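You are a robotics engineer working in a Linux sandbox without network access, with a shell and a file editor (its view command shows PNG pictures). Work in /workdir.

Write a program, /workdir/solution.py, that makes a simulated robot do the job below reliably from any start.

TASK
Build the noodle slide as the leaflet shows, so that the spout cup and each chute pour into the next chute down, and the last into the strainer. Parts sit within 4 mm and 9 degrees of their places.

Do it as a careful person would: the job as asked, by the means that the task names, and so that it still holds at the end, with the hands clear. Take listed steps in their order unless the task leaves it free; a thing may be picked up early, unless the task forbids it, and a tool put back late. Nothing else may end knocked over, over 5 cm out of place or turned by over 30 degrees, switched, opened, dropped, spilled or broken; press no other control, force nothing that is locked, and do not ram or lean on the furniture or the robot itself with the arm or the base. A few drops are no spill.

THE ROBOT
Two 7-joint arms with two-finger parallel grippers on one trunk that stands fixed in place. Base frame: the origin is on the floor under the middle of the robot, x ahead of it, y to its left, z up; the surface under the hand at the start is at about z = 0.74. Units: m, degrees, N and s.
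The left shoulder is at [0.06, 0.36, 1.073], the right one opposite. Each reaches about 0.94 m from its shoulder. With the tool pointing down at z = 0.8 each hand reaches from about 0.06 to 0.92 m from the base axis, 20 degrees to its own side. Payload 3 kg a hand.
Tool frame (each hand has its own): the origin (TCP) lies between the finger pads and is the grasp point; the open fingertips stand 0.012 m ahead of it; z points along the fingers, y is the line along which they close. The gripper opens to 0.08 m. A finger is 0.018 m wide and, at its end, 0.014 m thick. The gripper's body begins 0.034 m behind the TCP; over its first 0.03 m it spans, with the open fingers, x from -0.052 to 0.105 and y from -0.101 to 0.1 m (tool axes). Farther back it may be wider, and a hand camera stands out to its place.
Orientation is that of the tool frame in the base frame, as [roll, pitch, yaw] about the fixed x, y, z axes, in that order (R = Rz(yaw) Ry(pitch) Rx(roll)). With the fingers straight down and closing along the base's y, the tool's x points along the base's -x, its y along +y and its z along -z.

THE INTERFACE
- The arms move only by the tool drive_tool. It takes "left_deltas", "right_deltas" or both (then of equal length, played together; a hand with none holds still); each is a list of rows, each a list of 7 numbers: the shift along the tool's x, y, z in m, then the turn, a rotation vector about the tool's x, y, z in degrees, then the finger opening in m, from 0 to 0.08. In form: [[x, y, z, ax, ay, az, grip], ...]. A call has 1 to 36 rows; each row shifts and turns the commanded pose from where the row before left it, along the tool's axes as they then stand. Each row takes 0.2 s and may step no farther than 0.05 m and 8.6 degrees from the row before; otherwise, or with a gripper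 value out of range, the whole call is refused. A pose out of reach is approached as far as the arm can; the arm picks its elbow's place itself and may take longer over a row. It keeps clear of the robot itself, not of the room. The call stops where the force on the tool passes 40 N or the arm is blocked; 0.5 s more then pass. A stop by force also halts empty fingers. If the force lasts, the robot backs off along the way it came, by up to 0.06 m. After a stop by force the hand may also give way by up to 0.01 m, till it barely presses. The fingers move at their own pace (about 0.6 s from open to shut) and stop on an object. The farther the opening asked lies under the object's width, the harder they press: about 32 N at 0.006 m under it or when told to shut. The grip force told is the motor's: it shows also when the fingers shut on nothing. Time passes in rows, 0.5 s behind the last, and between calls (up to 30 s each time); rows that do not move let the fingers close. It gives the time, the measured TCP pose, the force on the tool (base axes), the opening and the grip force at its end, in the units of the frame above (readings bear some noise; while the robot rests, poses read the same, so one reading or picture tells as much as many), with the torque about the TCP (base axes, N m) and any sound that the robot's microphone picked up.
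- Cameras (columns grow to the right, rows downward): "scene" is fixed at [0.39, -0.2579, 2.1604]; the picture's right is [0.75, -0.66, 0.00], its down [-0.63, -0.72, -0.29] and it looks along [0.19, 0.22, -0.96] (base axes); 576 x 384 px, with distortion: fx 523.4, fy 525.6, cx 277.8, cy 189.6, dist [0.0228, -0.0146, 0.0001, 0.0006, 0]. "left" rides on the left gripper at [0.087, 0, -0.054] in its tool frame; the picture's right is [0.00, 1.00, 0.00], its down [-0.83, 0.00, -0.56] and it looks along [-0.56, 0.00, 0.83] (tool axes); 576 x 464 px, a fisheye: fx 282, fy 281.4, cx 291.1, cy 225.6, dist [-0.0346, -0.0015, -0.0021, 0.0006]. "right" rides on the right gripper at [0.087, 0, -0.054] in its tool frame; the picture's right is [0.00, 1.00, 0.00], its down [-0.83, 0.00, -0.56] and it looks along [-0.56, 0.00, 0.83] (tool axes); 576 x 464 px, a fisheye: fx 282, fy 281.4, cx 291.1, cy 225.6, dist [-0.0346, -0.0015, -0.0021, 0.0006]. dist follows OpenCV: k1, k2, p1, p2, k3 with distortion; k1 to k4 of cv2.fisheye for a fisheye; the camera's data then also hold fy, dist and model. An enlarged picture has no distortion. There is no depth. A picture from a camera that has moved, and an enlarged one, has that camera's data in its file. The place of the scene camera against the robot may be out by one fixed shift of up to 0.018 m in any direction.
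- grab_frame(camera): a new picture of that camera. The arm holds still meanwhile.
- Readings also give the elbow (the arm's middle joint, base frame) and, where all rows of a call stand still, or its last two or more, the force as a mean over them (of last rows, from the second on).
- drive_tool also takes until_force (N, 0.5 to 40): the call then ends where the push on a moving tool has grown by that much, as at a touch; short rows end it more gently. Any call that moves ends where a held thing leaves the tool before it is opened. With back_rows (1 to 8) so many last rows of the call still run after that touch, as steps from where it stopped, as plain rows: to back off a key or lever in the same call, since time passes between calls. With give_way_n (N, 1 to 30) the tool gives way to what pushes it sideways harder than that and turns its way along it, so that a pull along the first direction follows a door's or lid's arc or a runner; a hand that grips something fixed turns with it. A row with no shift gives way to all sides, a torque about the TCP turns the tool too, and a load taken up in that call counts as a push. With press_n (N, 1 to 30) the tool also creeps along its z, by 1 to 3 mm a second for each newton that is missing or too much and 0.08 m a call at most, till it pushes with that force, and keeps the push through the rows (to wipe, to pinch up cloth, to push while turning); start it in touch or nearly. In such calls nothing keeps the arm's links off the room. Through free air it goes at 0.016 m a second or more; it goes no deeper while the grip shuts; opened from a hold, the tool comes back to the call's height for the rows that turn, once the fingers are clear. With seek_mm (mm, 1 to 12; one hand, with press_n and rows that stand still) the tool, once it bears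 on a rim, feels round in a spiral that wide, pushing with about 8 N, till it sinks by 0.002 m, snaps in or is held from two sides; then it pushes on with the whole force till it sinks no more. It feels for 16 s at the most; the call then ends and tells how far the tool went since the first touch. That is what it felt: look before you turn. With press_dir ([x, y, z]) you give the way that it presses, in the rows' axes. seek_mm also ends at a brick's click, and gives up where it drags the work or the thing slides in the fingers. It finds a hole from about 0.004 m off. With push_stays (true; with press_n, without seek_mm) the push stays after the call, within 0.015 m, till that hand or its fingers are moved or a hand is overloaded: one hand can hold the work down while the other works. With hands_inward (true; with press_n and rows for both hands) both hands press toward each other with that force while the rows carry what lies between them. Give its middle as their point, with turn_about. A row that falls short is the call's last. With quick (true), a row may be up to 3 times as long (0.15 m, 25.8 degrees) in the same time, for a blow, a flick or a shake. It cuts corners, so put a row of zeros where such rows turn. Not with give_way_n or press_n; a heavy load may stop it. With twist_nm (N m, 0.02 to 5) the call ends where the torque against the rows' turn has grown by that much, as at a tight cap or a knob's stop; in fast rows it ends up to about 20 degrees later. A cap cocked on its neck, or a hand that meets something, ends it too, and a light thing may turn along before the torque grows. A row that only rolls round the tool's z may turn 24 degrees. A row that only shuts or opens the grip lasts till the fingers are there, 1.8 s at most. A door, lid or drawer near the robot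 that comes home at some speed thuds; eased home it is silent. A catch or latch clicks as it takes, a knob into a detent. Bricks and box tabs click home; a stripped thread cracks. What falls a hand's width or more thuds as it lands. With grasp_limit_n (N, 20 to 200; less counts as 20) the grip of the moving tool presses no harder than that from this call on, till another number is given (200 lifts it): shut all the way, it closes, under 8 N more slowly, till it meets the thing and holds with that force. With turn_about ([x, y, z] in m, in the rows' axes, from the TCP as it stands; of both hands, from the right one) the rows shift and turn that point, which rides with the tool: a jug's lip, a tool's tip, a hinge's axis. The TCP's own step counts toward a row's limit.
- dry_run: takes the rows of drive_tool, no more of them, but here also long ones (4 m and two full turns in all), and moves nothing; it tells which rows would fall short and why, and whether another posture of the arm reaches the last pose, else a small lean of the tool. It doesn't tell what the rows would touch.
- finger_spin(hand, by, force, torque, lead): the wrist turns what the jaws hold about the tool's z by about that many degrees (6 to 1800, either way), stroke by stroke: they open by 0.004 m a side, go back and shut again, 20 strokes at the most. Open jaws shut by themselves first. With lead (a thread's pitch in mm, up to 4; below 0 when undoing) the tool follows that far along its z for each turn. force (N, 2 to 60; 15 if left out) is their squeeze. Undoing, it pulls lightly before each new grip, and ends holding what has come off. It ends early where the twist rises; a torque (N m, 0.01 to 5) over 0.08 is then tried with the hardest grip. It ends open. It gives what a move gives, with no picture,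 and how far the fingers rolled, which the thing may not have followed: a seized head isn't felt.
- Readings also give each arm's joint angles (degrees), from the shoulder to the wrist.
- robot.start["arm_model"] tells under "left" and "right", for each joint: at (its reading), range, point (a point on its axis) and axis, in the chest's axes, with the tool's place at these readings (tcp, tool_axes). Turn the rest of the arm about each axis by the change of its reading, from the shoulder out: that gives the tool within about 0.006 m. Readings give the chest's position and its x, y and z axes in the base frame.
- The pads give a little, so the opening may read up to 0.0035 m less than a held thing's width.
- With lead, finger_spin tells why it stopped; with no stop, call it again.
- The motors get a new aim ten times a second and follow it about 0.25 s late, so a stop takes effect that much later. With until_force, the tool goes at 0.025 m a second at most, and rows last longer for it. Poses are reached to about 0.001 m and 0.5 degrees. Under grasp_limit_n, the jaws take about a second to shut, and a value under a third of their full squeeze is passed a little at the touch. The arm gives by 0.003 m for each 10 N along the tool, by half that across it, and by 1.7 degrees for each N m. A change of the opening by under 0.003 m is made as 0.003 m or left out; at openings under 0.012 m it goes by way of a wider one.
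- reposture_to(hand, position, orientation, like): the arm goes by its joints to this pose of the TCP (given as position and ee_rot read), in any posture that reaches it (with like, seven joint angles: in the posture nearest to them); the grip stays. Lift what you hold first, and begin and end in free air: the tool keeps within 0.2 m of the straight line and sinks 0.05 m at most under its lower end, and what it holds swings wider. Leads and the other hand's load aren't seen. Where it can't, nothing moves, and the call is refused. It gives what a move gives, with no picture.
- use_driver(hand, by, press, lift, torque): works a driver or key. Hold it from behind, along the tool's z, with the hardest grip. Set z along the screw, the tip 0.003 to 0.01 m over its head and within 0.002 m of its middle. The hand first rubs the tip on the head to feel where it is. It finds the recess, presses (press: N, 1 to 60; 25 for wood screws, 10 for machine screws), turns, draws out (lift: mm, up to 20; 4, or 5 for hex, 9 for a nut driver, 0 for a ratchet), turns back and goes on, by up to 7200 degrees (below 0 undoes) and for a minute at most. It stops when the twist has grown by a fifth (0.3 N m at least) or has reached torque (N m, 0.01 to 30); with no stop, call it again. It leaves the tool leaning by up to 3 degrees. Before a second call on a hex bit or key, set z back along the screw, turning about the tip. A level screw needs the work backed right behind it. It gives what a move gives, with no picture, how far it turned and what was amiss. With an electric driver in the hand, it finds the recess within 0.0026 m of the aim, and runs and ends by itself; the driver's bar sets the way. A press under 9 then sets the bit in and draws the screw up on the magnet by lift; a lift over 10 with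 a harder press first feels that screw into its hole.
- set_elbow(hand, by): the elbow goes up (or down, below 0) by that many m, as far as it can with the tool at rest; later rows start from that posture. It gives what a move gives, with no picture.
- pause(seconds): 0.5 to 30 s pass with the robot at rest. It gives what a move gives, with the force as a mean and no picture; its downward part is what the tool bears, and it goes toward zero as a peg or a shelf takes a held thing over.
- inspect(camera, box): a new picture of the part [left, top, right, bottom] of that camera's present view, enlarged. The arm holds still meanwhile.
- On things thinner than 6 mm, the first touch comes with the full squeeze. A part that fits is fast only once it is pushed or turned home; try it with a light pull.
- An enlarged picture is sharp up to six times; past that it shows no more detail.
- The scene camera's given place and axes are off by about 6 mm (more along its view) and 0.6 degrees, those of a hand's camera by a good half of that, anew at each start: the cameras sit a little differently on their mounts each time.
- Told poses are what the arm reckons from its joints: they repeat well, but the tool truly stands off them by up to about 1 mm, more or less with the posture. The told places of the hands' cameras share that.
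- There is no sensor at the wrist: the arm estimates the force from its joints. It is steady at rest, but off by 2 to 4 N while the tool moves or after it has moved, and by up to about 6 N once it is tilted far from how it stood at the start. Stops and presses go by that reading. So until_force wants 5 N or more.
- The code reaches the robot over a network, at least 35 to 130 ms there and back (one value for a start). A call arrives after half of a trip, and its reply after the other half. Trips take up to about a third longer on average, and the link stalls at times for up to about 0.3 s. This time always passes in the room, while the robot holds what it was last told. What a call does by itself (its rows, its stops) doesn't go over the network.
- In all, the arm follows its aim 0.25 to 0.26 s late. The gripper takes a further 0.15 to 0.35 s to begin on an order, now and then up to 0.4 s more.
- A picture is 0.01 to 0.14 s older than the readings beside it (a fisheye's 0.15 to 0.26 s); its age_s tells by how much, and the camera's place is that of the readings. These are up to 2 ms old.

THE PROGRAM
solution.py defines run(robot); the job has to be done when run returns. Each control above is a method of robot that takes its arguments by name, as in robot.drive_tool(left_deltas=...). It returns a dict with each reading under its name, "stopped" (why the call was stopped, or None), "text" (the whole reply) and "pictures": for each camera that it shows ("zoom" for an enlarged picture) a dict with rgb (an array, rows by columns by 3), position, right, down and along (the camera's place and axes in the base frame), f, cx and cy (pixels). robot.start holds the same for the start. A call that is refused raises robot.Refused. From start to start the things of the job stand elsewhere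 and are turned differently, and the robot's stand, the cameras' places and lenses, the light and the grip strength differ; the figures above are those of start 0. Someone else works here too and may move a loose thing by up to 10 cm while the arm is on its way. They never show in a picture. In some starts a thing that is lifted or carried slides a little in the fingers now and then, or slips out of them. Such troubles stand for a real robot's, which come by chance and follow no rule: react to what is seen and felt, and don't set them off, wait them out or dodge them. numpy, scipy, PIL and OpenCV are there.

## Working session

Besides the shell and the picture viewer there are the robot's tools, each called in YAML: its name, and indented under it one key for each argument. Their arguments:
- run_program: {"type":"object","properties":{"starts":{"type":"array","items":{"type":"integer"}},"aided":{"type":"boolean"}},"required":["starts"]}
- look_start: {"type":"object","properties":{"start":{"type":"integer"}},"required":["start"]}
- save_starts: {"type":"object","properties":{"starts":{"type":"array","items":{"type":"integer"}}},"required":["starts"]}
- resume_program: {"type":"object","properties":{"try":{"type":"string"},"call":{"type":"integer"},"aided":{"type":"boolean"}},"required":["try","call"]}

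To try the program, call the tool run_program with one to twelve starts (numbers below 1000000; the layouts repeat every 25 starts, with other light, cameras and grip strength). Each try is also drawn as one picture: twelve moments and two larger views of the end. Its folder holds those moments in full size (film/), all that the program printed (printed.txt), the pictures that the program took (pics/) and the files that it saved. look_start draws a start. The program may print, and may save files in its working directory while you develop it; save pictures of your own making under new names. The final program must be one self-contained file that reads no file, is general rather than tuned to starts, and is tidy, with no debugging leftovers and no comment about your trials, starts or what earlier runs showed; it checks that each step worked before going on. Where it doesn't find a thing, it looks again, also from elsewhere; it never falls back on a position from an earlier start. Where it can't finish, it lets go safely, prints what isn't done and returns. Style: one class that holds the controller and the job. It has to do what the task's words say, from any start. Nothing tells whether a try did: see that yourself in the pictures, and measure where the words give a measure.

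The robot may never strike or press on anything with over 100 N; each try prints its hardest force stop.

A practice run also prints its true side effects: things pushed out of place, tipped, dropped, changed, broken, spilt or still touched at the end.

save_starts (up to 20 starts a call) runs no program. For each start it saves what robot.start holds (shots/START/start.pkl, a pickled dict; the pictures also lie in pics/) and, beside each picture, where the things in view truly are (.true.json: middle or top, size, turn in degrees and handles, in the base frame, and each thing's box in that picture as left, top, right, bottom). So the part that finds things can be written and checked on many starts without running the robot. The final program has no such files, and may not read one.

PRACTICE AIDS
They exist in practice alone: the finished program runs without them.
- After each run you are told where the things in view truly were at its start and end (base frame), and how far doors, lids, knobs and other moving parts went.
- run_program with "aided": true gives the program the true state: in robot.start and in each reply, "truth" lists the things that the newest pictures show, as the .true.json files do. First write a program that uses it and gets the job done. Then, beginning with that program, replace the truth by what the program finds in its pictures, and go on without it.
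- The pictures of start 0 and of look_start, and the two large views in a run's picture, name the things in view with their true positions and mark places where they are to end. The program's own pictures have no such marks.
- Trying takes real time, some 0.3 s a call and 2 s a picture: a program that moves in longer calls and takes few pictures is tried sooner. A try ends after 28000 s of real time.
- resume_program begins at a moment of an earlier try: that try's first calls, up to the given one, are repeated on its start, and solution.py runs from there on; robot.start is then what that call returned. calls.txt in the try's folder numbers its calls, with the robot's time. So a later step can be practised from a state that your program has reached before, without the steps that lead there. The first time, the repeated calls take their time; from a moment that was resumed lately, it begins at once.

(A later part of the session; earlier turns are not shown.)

```bash
cd /workdir && wc -l src/*.py dev_tail.py && cat src/00_head.py src/10_geometry.py src/20_kit.py
```

```text
   25 src/00_head.py
  245 src/10_geometry.py
  126 src/20_kit.py
  156 src/30_arm.py
  356 src/40_vision.py
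  677 src/50_job.py
  113 dev_tail.py
 1698 total
"""Builds the noodle slide with two arms, in the order of its leaflet.

Every thing is a model made of a few solids. The hand cameras find each model by its colours
and measure it by its edges; the same solids keep the hands clear of whatever stands about.
Lengths are in m and angles in degrees, except in the models, which are given in mm.
"""
from functools import lru_cache, partial
from itertools import islice
from types import SimpleNamespace as Record

import cv2
import numpy as np
from scipy.optimize import least_squares
from scipy.spatial.transform import Rotation

MM = 0.001
UP = np.array([0.0, 0.0, 1.0])
HANDS = ("right", "left")
OTHER, SIDE = {"right": "left", "left": "right"}, {"right": -1, "left": 1}
TABLE_HEIGHT = 0.74
TRAY_FLOOR = 4 * MM
WIDE_OPEN = 0.08
AZIMUTH_STEP = 15


# ---------------------------------------------------------------- poses

def pose(place=(0, 0, 0), turn=(0, 0, 0)):
    """4 x 4 poses from places and rotation vectors in degrees; either may be a stack."""
    place, turn = np.broadcast_arrays(np.array(place, float), np.array(turn, float))
    out = np.tile(np.eye(4), place.shape[:-1] + (1, 1))
    matrices = Rotation.from_rotvec(np.radians(turn).reshape(-1, 3)).as_matrix()
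    out[..., :3, :3] = matrices.reshape(place.shape + (3,))
    out[..., :3, 3] = place
    return out


def upright(place=(0, 0, 0), yaw=0.0):
    return pose(place, np.multiply.outer(yaw, UP))


def pointing(place=(0, 0, 0), yaw=0.0, tilt=0.0):
    """A tool pose: fingers down, then leaned away from the camera's side, then turned."""
    return upright(place, yaw) @ pose(turn=np.multiply.outer(180.0 - np.array(tilt), [0, 1, 0]))


def raised(at, height):
    return pose(np.multiply.outer(height, UP)) @ at


def nudged(at, steps):
    """The pose after steps of a shift and a turn each, in its own axes."""
    return at @ pose(steps[..., :3], steps[..., 3:])


def inverse(at):
    return np.linalg.inv(at)


def apply(at, points):
    return np.asarray(points, float) @ at[..., :3, :3].swapaxes(-1, -2) + at[..., None, :3, 3]


def place_of(at):
    return at[..., :3, 3]


def yaw_of(at):
    return np.degrees(np.arctan2(at[..., 1, 0], at[..., 0, 0]))


def heading_of(tool):
    return np.degrees(np.arctan2(-tool[0, 1], tool[1, 1]))


def lean_of(at):
    return np.degrees(np.arccos(np.clip(at[..., 2, 2], -1, 1)))


def turn_of(at):
    return np.degrees(Rotation.from_matrix(at[..., :3, :3]).as_rotvec())


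def step_between(first, second):
    """The step that nudges the first pose to the second."""
    way = inverse(first) @ second
    return np.concatenate([place_of(way), turn_of(way)], -1)


def is_near(first, second):
    step = step_between(first, second)
    return length(step[:3]) < 7 * MM and length(step[3:]) < 7


def wrap(angle, period=360.0):
    return (angle + period / 2) % period - period / 2


def length(vectors):
    return np.sqrt(np.sum(np.square(vectors), axis=-1))


def unit(vectors):
    return vectors / (length(vectors)[..., None] + 1e-12)


def dot(first, second):
    return np.sum(first * second, axis=-1)


def spread_evenly(weights, count):
    """Indices of so many items, each drawn by its weight."""
    total = np.cumsum(weights)
    return np.searchsorted(total, (np.arange(count) + 0.5) / count * total[-1])


# ---------------------------------------------------------------- solids

def solid(outline, colour=None, place=(0, 0, 0), turn=(0, 0, 0), form="round", core=(0, 0), drawn=True):
    """A body swept round its z axis from an outline of (radius, height) pairs, all in mm.

    The colour is one name, or one for each side of the outline. The form is "round",
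    "half" (only y <= 0 is there) or "square". A core stretches the body by that much to
    both sides along x and y. The edges of a drawn body are sharp enough to measure by.
    """
    outline, core = np.array(outline, float) * MM, np.array(core, float) * MM
    reach = core + outline[:, 0].max()
    return Record(
        outline=outline, form=form, core=core, drawn=drawn, pose=pose(np.array(place) * MM, turn),
        colours=colour if isinstance(colour, tuple) else (colour,) * len(outline),
        low=np.array([-reach[0], -reach[1], outline[:, 1].min()]),
        high=np.array([reach[0], 0.0 if form == "half" else reach[1], outline[:, 1].max()]))


def block(low, high, colour=None, turn=(0, 0, 0)):
    """A box between two corners in mm, turned about its middle."""
    middle, half = np.add(high, low) / 2, np.subtract(high, low) / 2
    side = half[:2].min()
    outline = [(0, -half[2]), (side, -half[2]), (side, half[2]), (0, half[2])]
    return solid(outline, colour, middle, turn, "square", half[:2] - side)


def sides(outline):
    return zip(outline, np.roll(outline, -1, 0))


def ring(body, radius, height, spacing):
    """Evenly spaced points and their tangents on one ring of a solid."""
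    if body.form == "half":
        angle = np.linspace(-np.pi, 0, 33)
        line = radius * np.stack([np.cos(angle), np.sin(angle)], 1)
    elif body.form == "square" or radius <= 0:
        line = np.array([(1, 1), (-1, 1), (-1, -1), (1, -1), (1, 1)]) * (body.core + radius)
    else:
        angle = (np.arange(65) + 0.5) * np.pi / 32
        circle = np.stack([np.cos(angle), np.sin(angle)], 1)
        line = radius * circle + np.sign(circle) * body.core
    return along_line(np.column_stack([line, np.full(len(line), height)]), spacing)


def along_line(line, spacing):
    pieces = np.diff(line, axis=0)
    ends = np.cumsum(length(pieces))
    count = int(ends[-1] / spacing + 0.5)
    way = (np.arange(count) + 0.5) * ends[-1] / max(count, 1)
    piece = np.searchsorted(ends, way)
    tangents = unit(pieces)[piece]
    return line[piece + 1] - tangents * (ends[piece] - way)[:, None], tangents


def surface(solids, spacing):
    """Points on the solids, with their normals and colours."""
    points, normals, colours = [], [], []
    for body in solids:
        outline = body.outline.copy()
        outline[outline[:, 0] == 0, 0] = -body.core.min()
        for (first, second), colour in zip(sides(outline), body.colours):
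            rows = int(np.ceil(length(second - first) / spacing))
            out, up = unit(second - first)[::-1] * [1, -1]
            for share in (np.arange(rows) + 0.5) / rows:
                on, tangents = ring(body, *(first + share * (second - first)), spacing)
                points.append(apply(body.pose, on))
                normals.append((out * np.cross(tangents, UP) + up * UP) @ body.pose[:3, :3].T)
                colours += [colour or ""] * len(on)
    return np.concatenate(points), np.concatenate(normals), np.array(colours)


def upright_lines(body, first, second, eye):
    """The lines between two rings that show as edges: corners, cut lips and silhouettes."""
    angles, stretch = [], 1.0
    if body.form == "square" and first[0] and second[0]:
        angles, stretch = list(np.radians([45, 135, 225, 315])), 2 ** 0.5
    elif body.form == "half" and (first[0] or second[0]):
        angles = [0.0, np.pi]
    if body.form != "square" and first[0] and second[0] and second[1] > first[1] and not body.core.any():
        radius = first[0] + (second[0] - first[0]) * (eye[2] - first[1]) / (second[1] - first[1])
        if abs(radius) < length(eye[:2]):
            grazing = np.arctan2(eye[1], eye[0]) + np.array([-1, 1]) * np.arccos(radius / length(eye[:2]))
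            angles += [angle for angle in grazing if body.form == "round" or np.sin(angle) < 0]
    ways = [stretch * np.array([np.cos(angle), np.sin(angle)]) for angle in angles]
    return [np.array([[*(way * radius + np.sign(way) * body.core), height] for radius, height in (first, second)])
            for way in ways]


def edges(solids, eye, spacing):
    """Points and tangents on the drawn solids' edges, as seen from the eye."""
    points, tangents = [], []
    for body in solids:
        seen_from = apply(inverse(body.pose), eye)[0]
        for first, second in sides(body.outline) if body.drawn else ():
            pieces = [ring(body, *first, spacing)] if first[0] else []
            pieces += [along_line(line, spacing) for line in upright_lines(body, first, second, seen_from)]
            points += [apply(body.pose, on) for on, _ in pieces]
            tangents += [along @ body.pose[:3, :3].T for _, along in pieces]
    return np.concatenate(points), np.concatenate(tangents)


def solid_distance(body, points):
    """Signed distance to a solid from points in its own frame."""
    flat = np.maximum(np.abs(points[:, :2]) - body.core, 0)
    radius = flat.max(1) if body.form == "square" else length(flat)
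    nearest, inside = np.full(len(points), np.inf), np.zeros(len(points), bool)
    closed = np.where((body.outline == 0) & [True, False], -1.0, body.outline)
    for (r0, z0), (r1, z1) in sides(closed):
        dr, dz, wr, wz = r1 - r0, z1 - z0, radius - r0, points[:, 2] - z0
        share = np.clip((wr * dr + wz * dz) / (dr * dr + dz * dz), 0, 1)
        nearest = np.minimum(nearest, (wr - share * dr) ** 2 + (wz - share * dz) ** 2)
        if dz:
            inside ^= ((wz < 0) != (wz < dz)) & (wr < wz * dr / dz)
    distance = np.sqrt(nearest) * np.where(inside, -1, 1)
    return np.maximum(distance, points[:, 1]) if body.form == "half" else distance


def placed(solids, at):
    """The solids, each with the pose that takes base points into its own frame."""
    return [(body, inverse(at @ body.pose)) for body in solids]


def touches(balls, bodies):
    """Whether any of the balls (x, y, z, radius) cuts one of the placed solids."""
    low, high = (balls[:, :3] - balls[:, 3:]).min(0), (balls[:, :3] + balls[:, 3:]).max(0)
    for body, into in bodies:
        middle = (np.add(body.low, body.high) / 2 - place_of(into)) @ into[:3, :3]
        half = (body.high - body.low) / 2 @ np.abs(into[:3, :3])
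        if (middle + half < low).any() or (middle - half > high).any():
            continue
        near = balls[(np.abs(balls[:, :3] - middle) < half + balls[:, 3:]).all(1)]
        if len(near) and (solid_distance(body, apply(into, near[:, :3])) < near[:, 3]).any():
            return True
    return False


def hidden(points, eye, bodies):
    """Which points the placed solids hide from the eye."""
    out = np.zeros(len(points), bool)
    rays, distance = unit(eye - points), length(eye - points)
    for body, into in bodies:
        start, ray = apply(into, points), rays @ into[:3, :3].T + 1e-9
        to_low, to_high = (body.low - start) / ray, (body.high - start) / ray
        enter = np.maximum(np.minimum(to_low, to_high).max(1), 1.0 * MM)
        leave = np.minimum(np.maximum(to_low, to_high).min(1), distance)
        cut = np.flatnonzero((leave > enter) & ~out)
        if len(cut):
            chord = (leave - enter)[cut]
            steps = np.linspace(0, 1, int(np.clip(chord.max() / (1.5 * MM), 3, 40)))
            along = enter[cut, None] + chord[:, None] * steps
            samples = start[cut, None] + along[..., None] * ray[cut, None]
            depth = solid_distance(body, samples.reshape(-1, 3)).reshape(along.shape)
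            out[cut] = depth.min(1) < -0.3 * MM
    return out


# ---------------------------------------------------------------- the kit

WIGGLE = (0, 4, -4, 0)


def cylinder(radius, low, high, colour=None, **more):
    return solid([(0, low), (radius, low), (radius, high), (0, high)], colour, **more)


def peg(place, colour):
    return solid([(0, 0), (6.1, 0), (6.1, 12), (4.4, 15), (0, 15)], colour, place, form="square")


def gutter(outline, height, slope):
    """A half pipe of bamboo that falls along +x."""
    colours = tuple("green" if side == 1 else "cream" for side in range(len(outline)))
    lying = pose(turn=(0, slope, 0)) @ pose(turn=(0, 0, 90)) @ pose(turn=(90, 0, 0))
    return solid(outline, colours, (0, 0, height), turn_of(lying), "half")


def tray(size, colour):
    outline = [(0, 0), (12, 0), (12, 14), (9, 14), (9, 4), (0, 4)]
    return [solid(outline, colour, core=np.array(size) / 2 - 12)]


def hold(tips, width, period=AZIMUTH_STEP, cost=0.0, along=0, short=0):
    """How fingers take a part, in mm.

    Their tips are at this height and so far along its x, or stop short of there. They close along y, or periods on.
    """
    return Record(tips=np.array([along, 0, tips]) * MM, width=width * MM, period=period, cost=cost, short=short * MM)


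def kind(solids, period, twists=(0,), depth=0.0, marked=False, holds=()):
    """A kind of thing.

    It looks the same again after a turn by its period (0: any turn); of a marked kind only the last solid shows
    the turn. It sinks into its seat by its depth, at one of its twists.
    """
    return Record(solids=solids, period=period, twists=twists, depth=depth, marked=marked, holds=holds)


def pillar(height):
    solids = [cylinder(13.05, 0.4, height, "green"), peg((0, 0, height), "cream")]
    return kind(solids, period=90, twists=WIGGLE, depth=15 * MM, marked=True,
                holds=[hold(height + 2, 12, 90), hold(height - 19, 26, cost=2.0)])


PEGS = {"pump": (-110.15, 3.95), "shortest pillar": (38.0, -75.0), "short pillar": (89.9, 8.05),
        "tall pillar": (4.9, 65.95), "tallest pillar": (-105.1, 65.85)}
PILLARS = {"shortest pillar": 35, "short pillar": 84, "tall pillar": 133, "tallest pillar": 170}
STRAINER_RING = (-58.05, -64.1)
DISH_RINGS = ((-38.05, 11.9), (26.0, -4.05))
BASIN_HALF, BASIN_WALL = np.array([150.0, 110.0]), 3

BASIN = [
    solid([(0, 0), (15, 0), (15, 32), (12, 32), (12, 6), (0, 6)], "navy", core=BASIN_HALF - 15, drawn=False),
    solid([(24.5, 6.5), (28.4, 6.5), (28.7, 12.4), (25.6, 12.4)], "white", (*STRAINER_RING, 0)),
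    *(solid([(0, 6.2), (15.8, 6.2), (15.2, 12.4), (0, 12.4)], "white", (*spot, 0)) for spot in PEGS.values()),
    *(peg((*spot, 12.4), "white") for spot in PEGS.values()),
    *(solid([(17.2, 24.3), (20.7, 24.3), (21, 30.5), (17.9, 30.5)], "white", (*spot, 0)) for spot in DISH_RINGS),
    *(cylinder(20.7, 6, 24.3, "navy", place=(*spot, 0), drawn=False) for spot in DISH_RINGS)]
CHUTE = [
    gutter([(0, -75), (22.9, -75), (22.9, 75.3), (19.9, 75.3), (19.9, -71.8), (0, -71.8)], 43, 8),
    cylinder(15.2, 0, 19, "green", drawn=False)]
SPOUT_CUP = [
    solid([(0, 0.3), (16.8, 0.3), (16.8, 17.6), (26.8, 17.6), (27, 62.4), (23.8, 62.4), (24, 24.3), (0, 24.3)], "green"),
    gutter([(6.6, 27), (8, 27), (8, 52.8), (6.6, 52.8)], 41.1, 7)]
STRAINER = [solid([(0, 0.5), (22.7, 0.5), (23.7, 9.7), (31.1, 40.4), (28.3, 40.4), (21, 4.3), (0, 4.3)], "yellow")]
DISH = [solid([(0, 0), (15.2, 0), (16.2, 8.1), (22.1, 26), (19.3, 26), (13.5, 4), (0, 4)], "red")]
PUMP = [solid([(0, 0.4), (22, 0.4), (22.3, 46.3), (22.4, 51.4), (0, 51.4)], "white"), cylinder(6.9, 51.4, 54.9, "red")]
LID = [solid([(0, 0), (23, 0), (23, 7.1), (27.9, 7.1), (27.9, 11), (0, 11)], "cream"),
       solid([(0, 11), (6.6, 11), (7.7, 24.1), (0, 24.1)], "green")]
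OPEN_PADS = [block((-9.2, 40.3, -5.5), (9.2, 49.1, 9.2), "dark"), block((-9.2, -49.1, -5.5), (9.2, -40.3, 9.2), "dark")]

KINDS = {
    "open pads": kind(OPEN_PADS, period=180),
    "basin": kind(BASIN, period=360),
    "blue tray": kind(tray((300, 220), "blue"), period=180),
    "cream tray": kind(tray((230, 300), "cream"), period=180),
    "leaflet": kind([block((-2, -210, -8), (2, 210, 274), "paper", (0, 20, 0))], period=360),
    **{name: pillar(height) for name, height in PILLARS.items()},
    "chute": kind(CHUTE, period=360, twists=WIGGLE, depth=15 * MM,
                  holds=[hold(30 - 0.14 * along, 46, 180, abs(along) / 15, along) for along in range(-45, 46, 15)]),
    "spout cup": kind(SPOUT_CUP, period=360, twists=WIGGLE, depth=15 * MM, marked=True,
                      holds=[hold(44, 54), hold(40, 54, cost=4, short=8)]),
    "strainer": kind(STRAINER, period=0, depth=6 * MM, holds=[hold(28, 62)]),
    "dish": kind(DISH, period=0, depth=6 * MM, holds=[hold(14, 43)]),
    "pump": kind(PUMP, period=0, twists=range(0, 91, 5), depth=15 * MM,
                 holds=[hold(28, 44.5), hold(28, 44.5, cost=4, short=8)]),
    "lid": kind(LID, period=0, depth=7 * MM, holds=[hold(12.7, 15)]),
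}


def seat(spot, height, yaw=0.0):
    return upright(np.array([*spot, height]) * MM, yaw)


def on_pillar(name, yaw, above=0.0):
    return seat(PEGS[name], 12 + PILLARS[name] + above, yaw)


# The leaflet's steps: which kind of part goes where, in the basin's frame.
STEPS = [
    ("pump", seat(PEGS["pump"], 12)),
    ("strainer", seat(STRAINER_RING, 6)),
    ("dish", seat(DISH_RINGS[0], 24)),
    ("dish", seat(DISH_RINGS[1], 24)),
    ("shortest pillar", seat(PEGS["shortest pillar"], 12)),
    ("chute", on_pillar("shortest pillar", 180)),
    ("short pillar", seat(PEGS["short pillar"], 12)),
    ("chute", on_pillar("short pillar", -90)),
    ("tall pillar", seat(PEGS["tall pillar"], 12)),
    ("chute", on_pillar("tall pillar", 0)),
    ("tallest pillar", seat(PEGS["tallest pillar"], 12)),
    ("spout cup", on_pillar("tallest pillar", 0)),
    ("lid", on_pillar("tallest pillar", 0, above=55.2)),
]
FURNISHINGS = ["blue tray", "cream tray", "leaflet"]
# The table stands in a corner: a wall runs along its left side, beyond the cream tray.
WALL = [block((-300, 0, 0), (1400, 100, 2000))]
WALL_BEYOND_TRAY, NEAREST_WALL = 0.31, 0.53
TRAY_FROM_EDGE = 0.015
TABLE = placed([block((450, -1000, -60), (1400, 1000, 0))], upright(TABLE_HEIGHT * UP))
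```

```bash
cd /workdir && cat src/30_arm.py
```

```text
# ---------------------------------------------------------------- the arms

UPPER_ARM, FOREARM, ELBOW_OFFSET, WRIST_OFFSET, HAND_LENGTH = 0.316, 0.384, 0.0825, 0.088, 0.207
FINGER_BALL = 2 * MM
CAMERA = pose((0.0866, 0, -0.054), (0, -34.2, 0))
PARKED_ARM = [block((-700, -125, -25), (125, 125, 500))]


def balls_over(solids, spacing):
    """Balls (x, y, z, radius) that cover the solids' surface."""
    points = surface(solids, spacing)[0]
    return np.column_stack([points, np.full(len(points), spacing / 2)])


def balls_along(start, end, radius, count):
    return np.column_stack([np.linspace(start, end, count), np.full(count, radius)])


def moved(balls, poses):
    """The balls at each of the poses, in one list."""
    points = apply(poses, balls[:, :3]).reshape(-1, 3)
    return np.column_stack([points, np.resize(balls[:, 3], len(points))])


FINGER = balls_over([block((-9, 0, -8), (9, 14.5, 12)), block((-9, 2, -16), (9, 20, -8)),
                     block((-10, 4, -34), (10, 26, -16))], 2 * FINGER_BALL)
PALM = np.vstack([
    balls_over([block((-18, -101, -60), (18, 101, -35)), block((-29, -101, -110), (29, 101, -60))], 9 * MM),
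    balls_over([block((-52, -18, -81), (-29, 18, -45)), block((81, -12, -78), (105, 12, -54), turn=(0, -34, 0))],
               6 * MM),
    balls_along((0.03, 0, -0.094), (0.083, 0, -0.075), 0.012, 7),
    balls_along((0, 0, -0.135), (0, 0, -0.27), 0.05, 6),
    balls_along((0, 0.04, -0.13), (0, 0.07, -0.13), 0.028, 3)])


def hand_balls(opening):
    finger = FINGER + [0, opening / 2, 0, 0]
    return np.vstack([PALM, finger, finger * [1, -1, 1, 1]])


def angle_about(axis, first, second):
    return np.degrees(np.arctan2(dot(np.cross(first, second), axis), dot(first, second)))


def posture(shoulder, tools):
    """The arm with its elbow up at these tool poses: joint angles, wrist and elbow."""
    upper, lower = np.hypot(UPPER_ARM, ELBOW_OFFSET), np.hypot(FOREARM, ELBOW_OFFSET)
    along = tools[..., :3, 2]
    flange = place_of(tools) - HAND_LENGTH * along - shoulder
    forearm = unit(unit(flange) - 0.6 * UP)
    for _ in range(8):
        offset = unit(forearm - dot(forearm, along)[..., None] * along)
        wrist = flange - WRIST_OFFSET * offset
        span, outward = length(wrist), unit(wrist * [1, 1, 0])
        rise = np.arcsin(wrist[..., 2] / span)
        lift = rise + np.arccos(np.clip((upper ** 2 + span ** 2 - lower ** 2) / (2 * upper * span), -1, 1))
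        drop = rise - np.arccos(np.clip((lower ** 2 + span ** 2 - upper ** 2) / (2 * lower * span), -1, 1))
        upper_slope = lift + np.arctan2(ELBOW_OFFSET, UPPER_ARM)
        lower_slope = drop - np.arctan2(ELBOW_OFFSET, FOREARM)
        forearm = np.cos(lower_slope)[..., None] * outward + np.sin(lower_slope)[..., None] * UP
    side = -np.sign(shoulder[1])
    joints = np.stack([
        side * np.degrees(np.arctan2(outward[..., 1], outward[..., 0])),
        90 - np.degrees(upper_slope),
        np.zeros_like(span),
        np.degrees(upper_slope - lower_slope),
        side * angle_about(forearm, np.cross(UP, outward), unit(np.cross(forearm, along))),
        np.degrees(np.arccos(np.clip(dot(forearm, along), -1, 1))),
        wrap(side * angle_about(along, -offset, tools[..., :3, 0]) + 45) - 45], -1)
    elbow = upper * (np.cos(lift)[..., None] * outward + np.sin(lift)[..., None] * UP)
    return Record(joints=joints, wrist=shoulder + wrist, elbow=shoulder + elbow, hinge=unit(np.cross(forearm, along)))


def strain(joints):
    """How awkward the joint angles are: 0 at ease, infinite where they aren't safely in reach."""
    easy = np.array([(-80, 80), (-70, 75), (-1, 1), (65, 155), (-60, 60), (30, 140), (-150, 70)])
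    limit = np.array([(-150, 150), (-90, 92), (-2, 2), (38, 168), (-130, 130), (11, 168), (-200, 110)])
    share = ((joints[..., None] - easy) / (limit - easy)).max(-1).clip(0)
    return np.where(share.max(-1) > 1, np.inf, share ** 2 @ [1, 1, 1, 6, 2, 3, 1.5])


def arm_balls(arm):
    """Balls over the forearm, which is wide along the wrist's hinge."""
    middles = arm.wrist + np.linspace(0, 1, 8)[:, None, None] * (arm.elbow - arm.wrist)
    points = np.vstack([middles, middles[:3] + 0.065 * arm.hinge, middles[:3] - 0.065 * arm.hinge]).reshape(-1, 3)
    return np.column_stack([points, np.full(len(points), 0.07)])


def is_free(shoulder, tools, balls, margin, bodies):
    """Whether the arm reaches the tool poses, with the balls that ride on the tool clear of the bodies by the margin."""
    arm = posture(shoulder, tools)
    return (np.isfinite(strain(arm.joints)).all()
            and not touches(np.vstack([moved(balls + [0, 0, 0, margin], tools), arm_balls(arm)]), bodies))


def glide(shoulder, start, end, stride=0.047):
    """Tool poses on the way from start to end; the hand turns about the upright the way that its wrist allows."""
    joints = posture(shoulder, np.array([start, end])).joints
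    wrist_turn = -np.sign(shoulder[1]) * np.diff(joints[:, 0] - joints[:, 6])[0]
    spin = wrist_turn + wrap(heading_of(end) - heading_of(start) - wrist_turn)
    swing, shift = turn_of(upright(yaw=-spin) @ end @ inverse(start)), place_of(end) - place_of(start)
    count = int(max(length(shift), np.radians(abs(spin) + length(swing)) * 0.33) / stride) + 1
    shares = np.arange(1, count + 1) / count
    poses = upright(yaw=spin * shares) @ pose(turn=np.outer(shares, swing)) @ start
    poses[:, :3, 3] = place_of(start) + np.outer(shares, shift)
    return poses


def drawn_in(shoulder, at, radius, height, plumb):
    """The tool pose at no less than this height, no farther out than the radius and, if asked, pointing down."""
    out = (place_of(at) - shoulder) * [1, 1, 0]
    at = pointing(place_of(at), heading_of(at)) if plumb else at
    return pose(-unit(out) * max(length(out) - radius, 0) + UP * max(height - at[2, 3], 0)) @ at


def route(shoulder, start, goal, balls, bodies):
    """Corners of a free way to the goal: up, across and down, as low as may be. None if there is none."""
    for height in np.arange(min(start[2, 3], goal[2, 3]), 1.3, 0.025):
        for radius, plumb in ((1.0, False), (0.76, False), (0.64, False), (0.74, True)):
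            corners = [start, *(drawn_in(shoulder, at, radius, height, plumb) for at in (start, goal)), goal]
            if all(is_free(shoulder, glide(shoulder, *corners[leg:leg + 2], 0.015), balls, margin, bodies)
                   for leg, margin in ((1, 12 * MM), (0, 1 * MM), (2, 1 * MM))):
                return [at for before, at in zip(corners, corners[1:-1]) if not np.allclose(at, before)] + [goal]
    return None


def laden(name, grip):
    """Balls over a hand that holds a part, in the tool's frame."""
    return np.vstack([hand_balls(grip.width), moved(outline_balls(name), inverse(grip.tool))])


@lru_cache(maxsize=None)
def outline_balls(name):
    return balls_over(KINDS[name].solids, 5 * MM)


@lru_cache(maxsize=None)
def grips_of(name):
    """All ways to grip a kind: the tool's pose in its frame, its width there, the opening to come by, and a cost."""
    grips, own = [], placed(KINDS[name].solids, pose())
    for way in KINDS[name].holds:
        for tilt in range(-50, 51, 10):
            rise = 12 * MM * np.cos(np.radians(tilt)) + 9 * MM * np.sin(np.radians(abs(tilt)))
            cost = way.cost + (tilt / (25 if tilt > 0 else 45)) ** 2
            for tool in pointing(way.tips + rise * UP, np.arange(0, 360, way.period), tilt) @ pose(-way.short * UP):
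                if not touches(moved(PALM, tool), own):
                    grips += [Record(tool=tool, width=way.width, opening=way.width + 2 * gap, cost=cost + extra)
                              for gap, extra in ((9 * MM, 0), (4 * MM, 2))]
    return grips


def fitting_turns(name, at):
    """The poses in which a kind fits the same place."""
    return at @ upright(yaw=np.arange(0, 360, KINDS[name].period or AZIMUTH_STEP))
```

```bash
cd /workdir && cat src/40_vision.py
```

```text
# ---------------------------------------------------------------- pictures

COLOURS = ("dark", "red", "green", "yellow", "navy", "blue", "paper", "cream", "white")  # the rarer ones first
SLANTS = 6


def ramp(value, low, high):
    return np.clip((value - low) / (high - low), 0, 1)


def camera_of(picture):
    at = pose(picture["position"])
    at[:3, :3] = Rotation.from_matrix(np.stack([picture[way] for way in ("right", "down", "along")], 1)).as_matrix()
    return at


def lens_of(picture):
    return Record(fx=float(picture["f"]), fy=float(picture["fy"]), cx=float(picture["cx"]), cy=float(picture["cy"]),
                  k=[float(each) for each in picture["dist"]])


def white_of(rgb):
    """The logarithm of white's red, green and blue, by the gripper's grey body at the picture's foot."""
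    return np.log(np.median(rgb[425:455, 200:380].reshape(-1, 3), 0) + 8.0) + [0.32, 0.37, 0.42]


def colour_maps(rgb, white):
    """How well each pixel matches each colour."""
    logs = np.log(cv2.GaussianBlur(rgb.astype(np.float32), (0, 0), 0.7) + 8) - white.astype(np.float32)
    warm, cool, light = logs[..., 0] - logs[..., 1], logs[..., 2] - logs[..., 1], logs.mean(-1)
    plain = ramp(abs(warm - 0.02), 0.14, 0.07)
    grey = plain * ramp(abs(cool - 0.01), 0.15, 0.07)
    maps = {
        "dark": ramp(light, -0.7, -1.4),
        "red": ramp(warm + cool, 0.15, 0.45),
        "green": ramp(warm, -0.02, -0.12) * ramp(cool, -0.15, -0.35),
        "yellow": ramp(warm, 0.03, 0.1) * ramp(warm + cool, -0.12, -0.28),
        "navy": ramp(cool - warm, 0.12, 0.28) * ramp(light, -0.35, -0.6),
        "blue": ramp(cool - warm, 0.07, 0.17) * ramp(light, -0.8, -0.5),
        "paper": grey * ramp(light, -0.4, -0.15),
        "cream": plain * ramp(cool, -0.03, -0.1) * ramp(cool, -0.65, -0.45) * ramp(light, -1.3, -0.7),
        "white": grey * ramp(light, -0.9, -0.3)}
    return np.uint8([maps[name] * 255 for name in COLOURS])


def gradients(rgb):
    """The picture's slopes to the right and downward, as shares of the brightness about."""
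    smooth = cv2.GaussianBlur(rgb.astype(np.float32), (0, 0), 0.9)
    about = 8 * (cv2.GaussianBlur(smooth.mean(-1), (0, 0), 6)[..., None] * 0.5 + 90)
    return cv2.Sobel(smooth, -1, 1, 0) / about, cv2.Sobel(smooth, -1, 0, 1) / about


def edge_maps(right, down):
    """Thin edges, sorted by the slant of their normals."""
    angle = 0.5 * np.arctan2(2 * dot(right, down), dot(right, right) - dot(down, down))
    strength = np.sqrt(dot(right, right) + dot(down, down))
    rows, columns = np.indices(angle.shape, np.float32)
    beside = [cv2.remap(strength, columns + way * np.cos(angle), rows + way * np.sin(angle), cv2.INTER_LINEAR)
              for way in (-1, 1)]
    thin = ramp(strength, 0.012, 0.045) * (strength >= np.maximum(*beside))
    misses = [abs(wrap(np.degrees(angle) - slant * 180 / SLANTS, 180)) for slant in range(SLANTS)]
    return np.uint8([thin * ramp(miss, 35, 20) * 255 for miss in misses])


def blurred(view, blur):
    """The colour maps, then the edge maps, as rows of pixels, spread by about so many pixels."""
    spread = 2.0 ** int(np.clip(np.round(np.log2(max(blur, 1))), 0, 3))
    if spread not in view.spread:
        maps = [cv2.GaussianBlur(each, (0, 0), 0.6 * spread) for each in view.colours]
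        maps += [cv2.convertScaleAbs(cv2.GaussianBlur(each * np.float32(2.5 * spread), (0, 0), spread))
                 for each in view.edges]
        view.spread[spread] = np.reshape(maps, (len(maps), -1))
    return view.spread[spread]


def project(view, points, poses):
    """Columns and rows in a fisheye picture of a thing's points, for each of its poses."""
    into = (inverse(view.camera) @ poses)[..., :3, :].astype(np.float32)
    local = into.reshape(-1, 4) @ np.vstack([points.T, np.ones(len(points))]).astype(np.float32)
    x, y, z = np.moveaxis(local.reshape(*into.shape[:-1], len(points)), -2, 0)
    aside = np.sqrt(x * x + y * y + 1e-12)
    angle = np.arctan2(aside, z)
    square, lens = angle * angle, view.lens
    scale = angle * (1 + square * (lens.k[0] + square * (lens.k[1] + square * (lens.k[2] + square * lens.k[3])))) / aside
    return x * scale * lens.fx + lens.cx, y * scale * lens.fy + lens.cy


def pixels(view, columns, rows):
    """Flat indices of these pixels; the picture's border stands for all beyond it."""
    height, width = view.free.shape
    return (np.clip(rows + 0.5, 0, height - 1).astype(np.int32) * width
            + np.clip(columns + 0.5, 0, width - 1).astype(np.int32))


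def in_sight(view, points, at):
    return view.free.ravel()[pixels(view, *project(view, points, at))]


def lens_circle(lens, shape):
    free = np.zeros(shape, np.uint8)
    cv2.circle(free, (int(lens.cx), int(lens.cy)), int(lens.fx), 1, -1)
    free[:3], free[-3:], free[:, :3], free[:, -3:] = 0, 0, 0, 0
    return free.astype(bool)


def unmasked(view):
    return Record(**{**vars(view), "free": lens_circle(view.lens, view.free.shape)})


def without(view, balls):
    """The view less the pixels that the balls cover."""
    free = view.free.astype(np.uint8)
    distance = length(balls[:, :3] - place_of(view.camera))
    shown = distance > 4 * balls[:, 3]
    radii = view.lens.fx * balls[shown, 3] / distance[shown] * 1.3
    for column, row, radius in zip(*project(view, balls[shown, :3], pose()), radii):
        cv2.circle(free, (int(column), int(row)), int(radius) + 1, 0, -1)
    return Record(**{**vars(view), "free": free.astype(bool)})


# ---------------------------------------------------------------- matching models to pictures

@lru_cache(maxsize=None)
def model(name, mark=False):
    """A kind's solids with samples of their surface; with mark, only the solid that shows its turn."""
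    solids = KINDS[name].solids[-1:] if mark else KINDS[name].solids
    rough = surface(solids, 4 * MM)[0]
    size = length(np.ptp(rough, axis=0))
    points, normals, colours = surface(solids, float(np.clip(size / 60, 1.0 * MM, 4 * MM)))
    return Record(solids=solids, own=placed(KINDS[name].solids, pose()), size=size, points=points, normals=normals,
                  colours=colours, palette=sorted(set(colours), key=COLOURS.index),
                  middle=(rough.min(0) + rough.max(0)) / 2)


def sketch(shape, eye, per_colour, spacing):
    """What an eye in a model's frame sees of it: coloured points, and points on edges with tangents."""
    facing = dot(shape.normals, unit(eye - shape.points)).clip(0)
    patches, areas = [], []
    for colour in shape.palette:
        weights = facing * (shape.colours == colour) + 1e-12
        points = shape.points[spread_evenly(weights, 2 * per_colour)]
        shown = ~hidden(points, eye, shape.own)
        patches.append(points[spread_evenly(shown + 1e-9, per_colour)])
        areas.append(weights.sum() * shown.mean())
    points, tangents = edges(shape.solids, eye, spacing)
    shown = (length(np.cross(tangents, unit(points - eye))) > 0.3) & ~hidden(points, eye, shape.own)
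    say = np.diag(ramp(np.array(areas) / (sum(areas) + 1.0), 0.0, 0.03))
    return Record(patches=np.vstack(patches), says=np.repeat(say, per_colour, 0), points=points[shown],
                  tangents=tangents[shown],
                  channels=np.repeat([COLOURS.index(colour) for colour in shape.palette], per_colour))


@lru_cache(maxsize=None)
def stock_sketch(name, mark, azimuth, elevation):
    shape = model(name, mark)
    eye = shape.middle + apply(upright(yaw=azimuth) @ pose(turn=(0, -elevation, 0)), [0.3, 0, 0])[0]
    drawn = sketch(shape, eye, 24, shape.size / 35)
    every = slice(None, None, len(drawn.points) // 110 + 1)
    drawn.points, drawn.tangents = drawn.points[every], drawn.tangents[every]
    return drawn


def edge_normals(view, drawn, poses):
    """Where a sketch's edge points show, and the angles of their normals there."""
    columns, rows = project(view, drawn.points, poses)
    next_columns, next_rows = project(view, drawn.points + 0.5 * MM * drawn.tangents, poses)
    return columns, rows, np.arctan2(next_columns - columns, rows - next_rows)


def evidence(view, drawn, poses, blur, with_edges=True):
    """For each pose, what the view shows of a sketch's colours and edges, and what it could show."""
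    maps, free = blurred(view, blur), view.free.ravel()
    out = np.zeros((2, len(poses), drawn.says.shape[1] + 1))
    at = pixels(view, *project(view, drawn.patches, poses))
    out[:, :, :-1] = (maps[drawn.channels, at] * free[at]) @ drawn.says / 255, free[at] @ drawn.says
    if with_edges:
        columns, rows, angles = edge_normals(view, drawn, poses)
        at, slants = pixels(view, columns, rows), np.round(angles / np.pi * SLANTS).astype(int) % SLANTS
        out[:, :, -1] = (maps[len(COLOURS) + slants, at] * free[at]).sum(1) / 255, free[at].sum(1)
    return out


def likeness(found):
    """From 0 to 1, the agreement in colours times that in edges; what is hardly seen counts little."""
    means = (found[0] + 1.2) / (found[1] + 6)
    return np.exp(np.log(means[:, :-1]).mean(1)) * means[:, -1]


def rough_likeness(name, poses, views, vagueness, mark=False, with_edges=True):
    """The likeness of a kind at many poses, by stock sketches and with edges spread by the vagueness."""
    shape = model(name, mark)
    found = np.zeros((2, len(poses), len(shape.palette) + 1))
    for view in views:
        way = np.einsum("ni,nij->nj", place_of(view.camera) - place_of(poses), poses[:, :3, :3]) - shape.middle
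        azimuth = np.round(np.degrees(np.arctan2(way[:, 1], way[:, 0])) / 15) * 15
        elevation = np.round(np.degrees(np.arcsin(unit(way)[:, 2])) / 15) * 15
        sides_seen, which = np.unique(azimuth + 1j * elevation, return_inverse=True)
        blur = vagueness * view.lens.fx / np.median(length(way))
        for index, side in enumerate(sides_seen):
            chosen = np.flatnonzero(which == index)
            drawn = stock_sketch(name, mark, side.real, side.imag)
            found[:, chosen] += evidence(view, drawn, poses[chosen], blur, with_edges)
    return likeness(found)


def settle(name, pivots, inner, views, play, tries):
    """The likest place near each pivot, by a random search that narrows. The kind stands at inner from its pivot."""
    chance = np.random.default_rng(0)
    lever = length(apply(inner, model(name).middle)[0]) + model(name).size / 4
    vagueness, shrink = max(*play[:3], np.radians(min(play[3:].max(), 10)) * lever / 2), 1.0
    while True:
        steps = chance.normal(size=(len(pivots), tries, 6)) * play * shrink
        steps[:, 0] = 0
        tried = nudged(pivots[:, None], steps)
        scores = rough_likeness(name, tried.reshape(-1, 4, 4) @ inner, views, 0.6 * vagueness * shrink)
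        scores = scores.reshape(-1, tries)
        pivots = tried[np.arange(len(pivots)), scores.argmax(1)]
        shrink *= 0.7
        if vagueness * shrink < 0.6 * MM:
            return pivots, scores.max(1)


def exact_sketch(name, at, view, others, mark=False):
    """A kind's sketch for one view, less what the hand and the other things hide."""
    shape, eye = model(name, mark), place_of(view.camera)
    own_eye = apply(inverse(at), eye)[0]
    scale = view.lens.fx / length(own_eye - shape.middle)
    drawn = sketch(shape, own_eye, 60, min(2.2 / scale, shape.size / 25))
    shown = [in_sight(view, points, at) & ~hidden(apply(at, points), eye, others)
             for points in (drawn.patches, drawn.points)]
    return Record(patches=drawn.patches, channels=drawn.channels, says=drawn.says * shown[0][:, None],
                  points=drawn.points[shown[1]], tangents=drawn.tangents[shown[1]], view=view, scale=scale,
                  share=shown[1].sum() / max(len(shown[1]), 1))


def edge_misses(drawn, at, reach):
    """For a sketch's edge points: where they are, the way across them, and how far that way an edge shows."""
    view, points = drawn.view, apply(at, drawn.points)
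    across = unit(np.cross(drawn.tangents @ at[:3, :3].T, points - place_of(view.camera)))
    steps = np.linspace(-reach, reach, 17)
    lines = [np.float32(here[:, None] + (there - here)[:, None] * steps / reach)
             for here, there in zip(project(view, points, pose()), project(view, points + reach * across, pose()))]
    right, down = (cv2.remap(slope, *lines, cv2.INTER_LINEAR) for slope in view.gradients)
    angles = edge_normals(view, drawn, at)[2][:, None, None]
    strength = length(right * np.cos(angles) + down * np.sin(angles))
    askew = length(down * np.cos(angles) - right * np.sin(angles))
    before, middle, after = strength[:, :-2], strength[:, 1:-1], strength[:, 2:]
    peaks = (middle > before) & (middle >= after) & (middle > 0.015) & (askew[:, 1:-1] < 0.5 * middle)
    best = np.argmax(peaks * np.sqrt(middle) * np.exp(-2 * (steps[1:-1] / reach) ** 2), 1)
    before, middle, after, found = (values[np.arange(len(best)), best] for values in (before, middle, after, peaks))
    miss = steps[best + 1] + 0.5 * (before - after) / (before - 2 * middle + after - 1e-9) * (steps[1] - steps[0])
    weight = np.minimum(middle / 0.06, 1) / (1 + (2.5 * miss / reach) ** 2) ** 2
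    return points[found], across[found], miss[found], weight[found]


def sharpen(sketches, pivot, inner, expected, play):
    """The pivot that lays the sketches' edges on the views', held to the expected one by its play, and its doubt.

    Blur and shade make a thing look a little larger or smaller, so each view may swell it by a fraction of a mm.
    """
    stiffness = np.diag(play ** -2.0)
    for reach in (4.0, 3.0, 3.0, 2.2, 2.2, 2.2):
        normal, pull = stiffness.copy(), stiffness @ step_between(pivot, expected)
        for drawn in sketches:
            points, across, miss, weight = edge_misses(drawn, pivot @ inner, reach / drawn.scale)
            if len(points) > 5:
                points, across = apply(inverse(pivot), points), across @ pivot[:3, :3]
                swell = dot(across, points - points.mean(0))
                rows = np.column_stack([across, np.radians(np.cross(points, across)), miss, unit(swell) * len(swell) ** 0.5])
                sums = rows.T * weight * (drawn.scale / 1.2) ** 2 @ rows
                sums -= np.outer(sums[7], sums[7]) / (sums[7, 7] + (0.4 * MM) ** -2)
                normal += sums[:6, :6]
                pull += sums[:6, 6]
        pivot = nudged(pivot, np.linalg.solve(normal, pull))
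    return pivot, np.linalg.inv(normal)


def measure(name, expected, views, others, play, pivot=None):
    """A kind's pose near an expected one, its doubt, its likeness and how much of it the best view shows.

    The play, in mm and degrees, tells how far it may have shifted along and turned about the pivot's axes.
    """
    pivot = upright(place_of(expected)) if pivot is None else pivot
    inner, play = inverse(pivot) @ expected, np.multiply(play, [MM, MM, MM, 1, 1, 1])
    rough = settle(name, pivot[None], inner, views, play * 0.7, 150)[0][0]
    sketches = [exact_sketch(name, rough @ inner, view, others) for view in views]
    fine, doubt = sharpen([drawn for drawn in sketches if len(drawn.points)], rough, inner, pivot, play)
    found = sum(evidence(drawn.view, drawn, (fine @ inner)[None], 1) for drawn in sketches)
    return Record(pose=fine @ inner, doubt=doubt, likeness=likeness(found)[0],
                  share=max(drawn.share for drawn in sketches))


def best_fit(name, expected, views, others, plays, pivot=None):
    """Measures with more and more play; a looser fit counts only if it is clearly the better one."""
    fits = [measure(name, expected, views, others, play, pivot) for play in plays]
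    return fits[np.argmax([fit.likeness / 1.2 ** index for index, fit in enumerate(fits)])]


def is_gone(name, at, view, others):
    """Whether a kind's rarest colour is plainly missing from where a near view should show it."""
    found = evidence(view, exact_sketch(name, at, view, others), at[None], 2, with_edges=False)
    shown, possible = found[:, 0, 0]
    return length(place_of(view.camera) - place_of(at)) < 0.3 and shown < 0.15 * possible - 4


def turned_by_mark(name, at, views):
    """The pose turned about its own axis to where the kind's mark shows best."""
    turned = at @ upright(yaw=np.arange(-0.5, 0.5, 1 / 120) * KINDS[name].period)
    return turned[np.argmax(rough_likeness(name, turned, views, 1.2 * MM, mark=True))]


def examine(name, at, views, others):
    """Measures a standing thing in the nearest views that show it."""
    views = sorted(views, key=lambda view: length(place_of(view.camera) - place_of(at))
                   + (in_sight(view, model(name).points[::20], at).mean() < 0.3))[:3]
    play = (3, 3, 0.7, 0.1, 0.1, 3 if KINDS[name].period else 0.01)
    fits = [measure(name, at, views, others, play)]
    if KINDS[name].marked:
        fits.append(measure(name, turned_by_mark(name, fits[0].pose, views), views, others, play))
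    return max(fits, key=lambda fit: fit.likeness)


def near_its_colour(name, spots, views):
    """Which spots have the kind's rarest colour close by, in most of the views that show them."""
    shape = model(name)
    channel = COLOURS.index(shape.palette[0])
    middles = spots + shape.middle * UP
    votes, voters = np.zeros((2, len(spots)))
    for view in views:
        gaps = cv2.distanceTransform(np.uint8((view.colours[channel] < 150) | ~view.free), cv2.DIST_L2, 3).ravel()
        at = pixels(view, *project(view, middles, pose()))
        shown = view.free.ravel()[at]
        votes += shown & (gaps[at] / view.lens.fx * length(middles - place_of(view.camera)) < 0.03)
        voters += shown
    return votes > 0.45 * voters


def search(name, spots, turns, step, views):
    """Of a kind's turned poses on a grid of spots, the few that settle into the best likeness."""
    spots = spots[near_its_colour(name, spots, views)]
    if not len(spots):
        return []
    poses = (pose(spots)[:, None] @ turns).reshape(-1, 4, 4)
    match = rough_likeness(name, poses, views, 0.6 * step, with_edges=False)
    poses = poses[np.argsort(-match)[:4000]]
    match = rough_likeness(name, poses, views, 0.6 * step)
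    extent = apply(poses, np.array([[-1, 0, 0], [1, 0, 0]]) * model(name).size / 3 * (KINDS[name].period > 90))
    seeds = []
    while len(seeds) < 25 and match.max() > 0:
        seeds.append(poses[np.argmax(match)])
        match[length(extent - extent[np.argmax(match)]).max(1) < 2.5 * step] = 0
    play = np.array([step, step, 1 * MM, 0, 0, np.degrees(2.5 * step / model(name).size)]) * 0.7
    seeds, match = settle(name, np.array(seeds), pose(), views, play, 30)
    return seeds[np.argsort(-match)[:3]]
```

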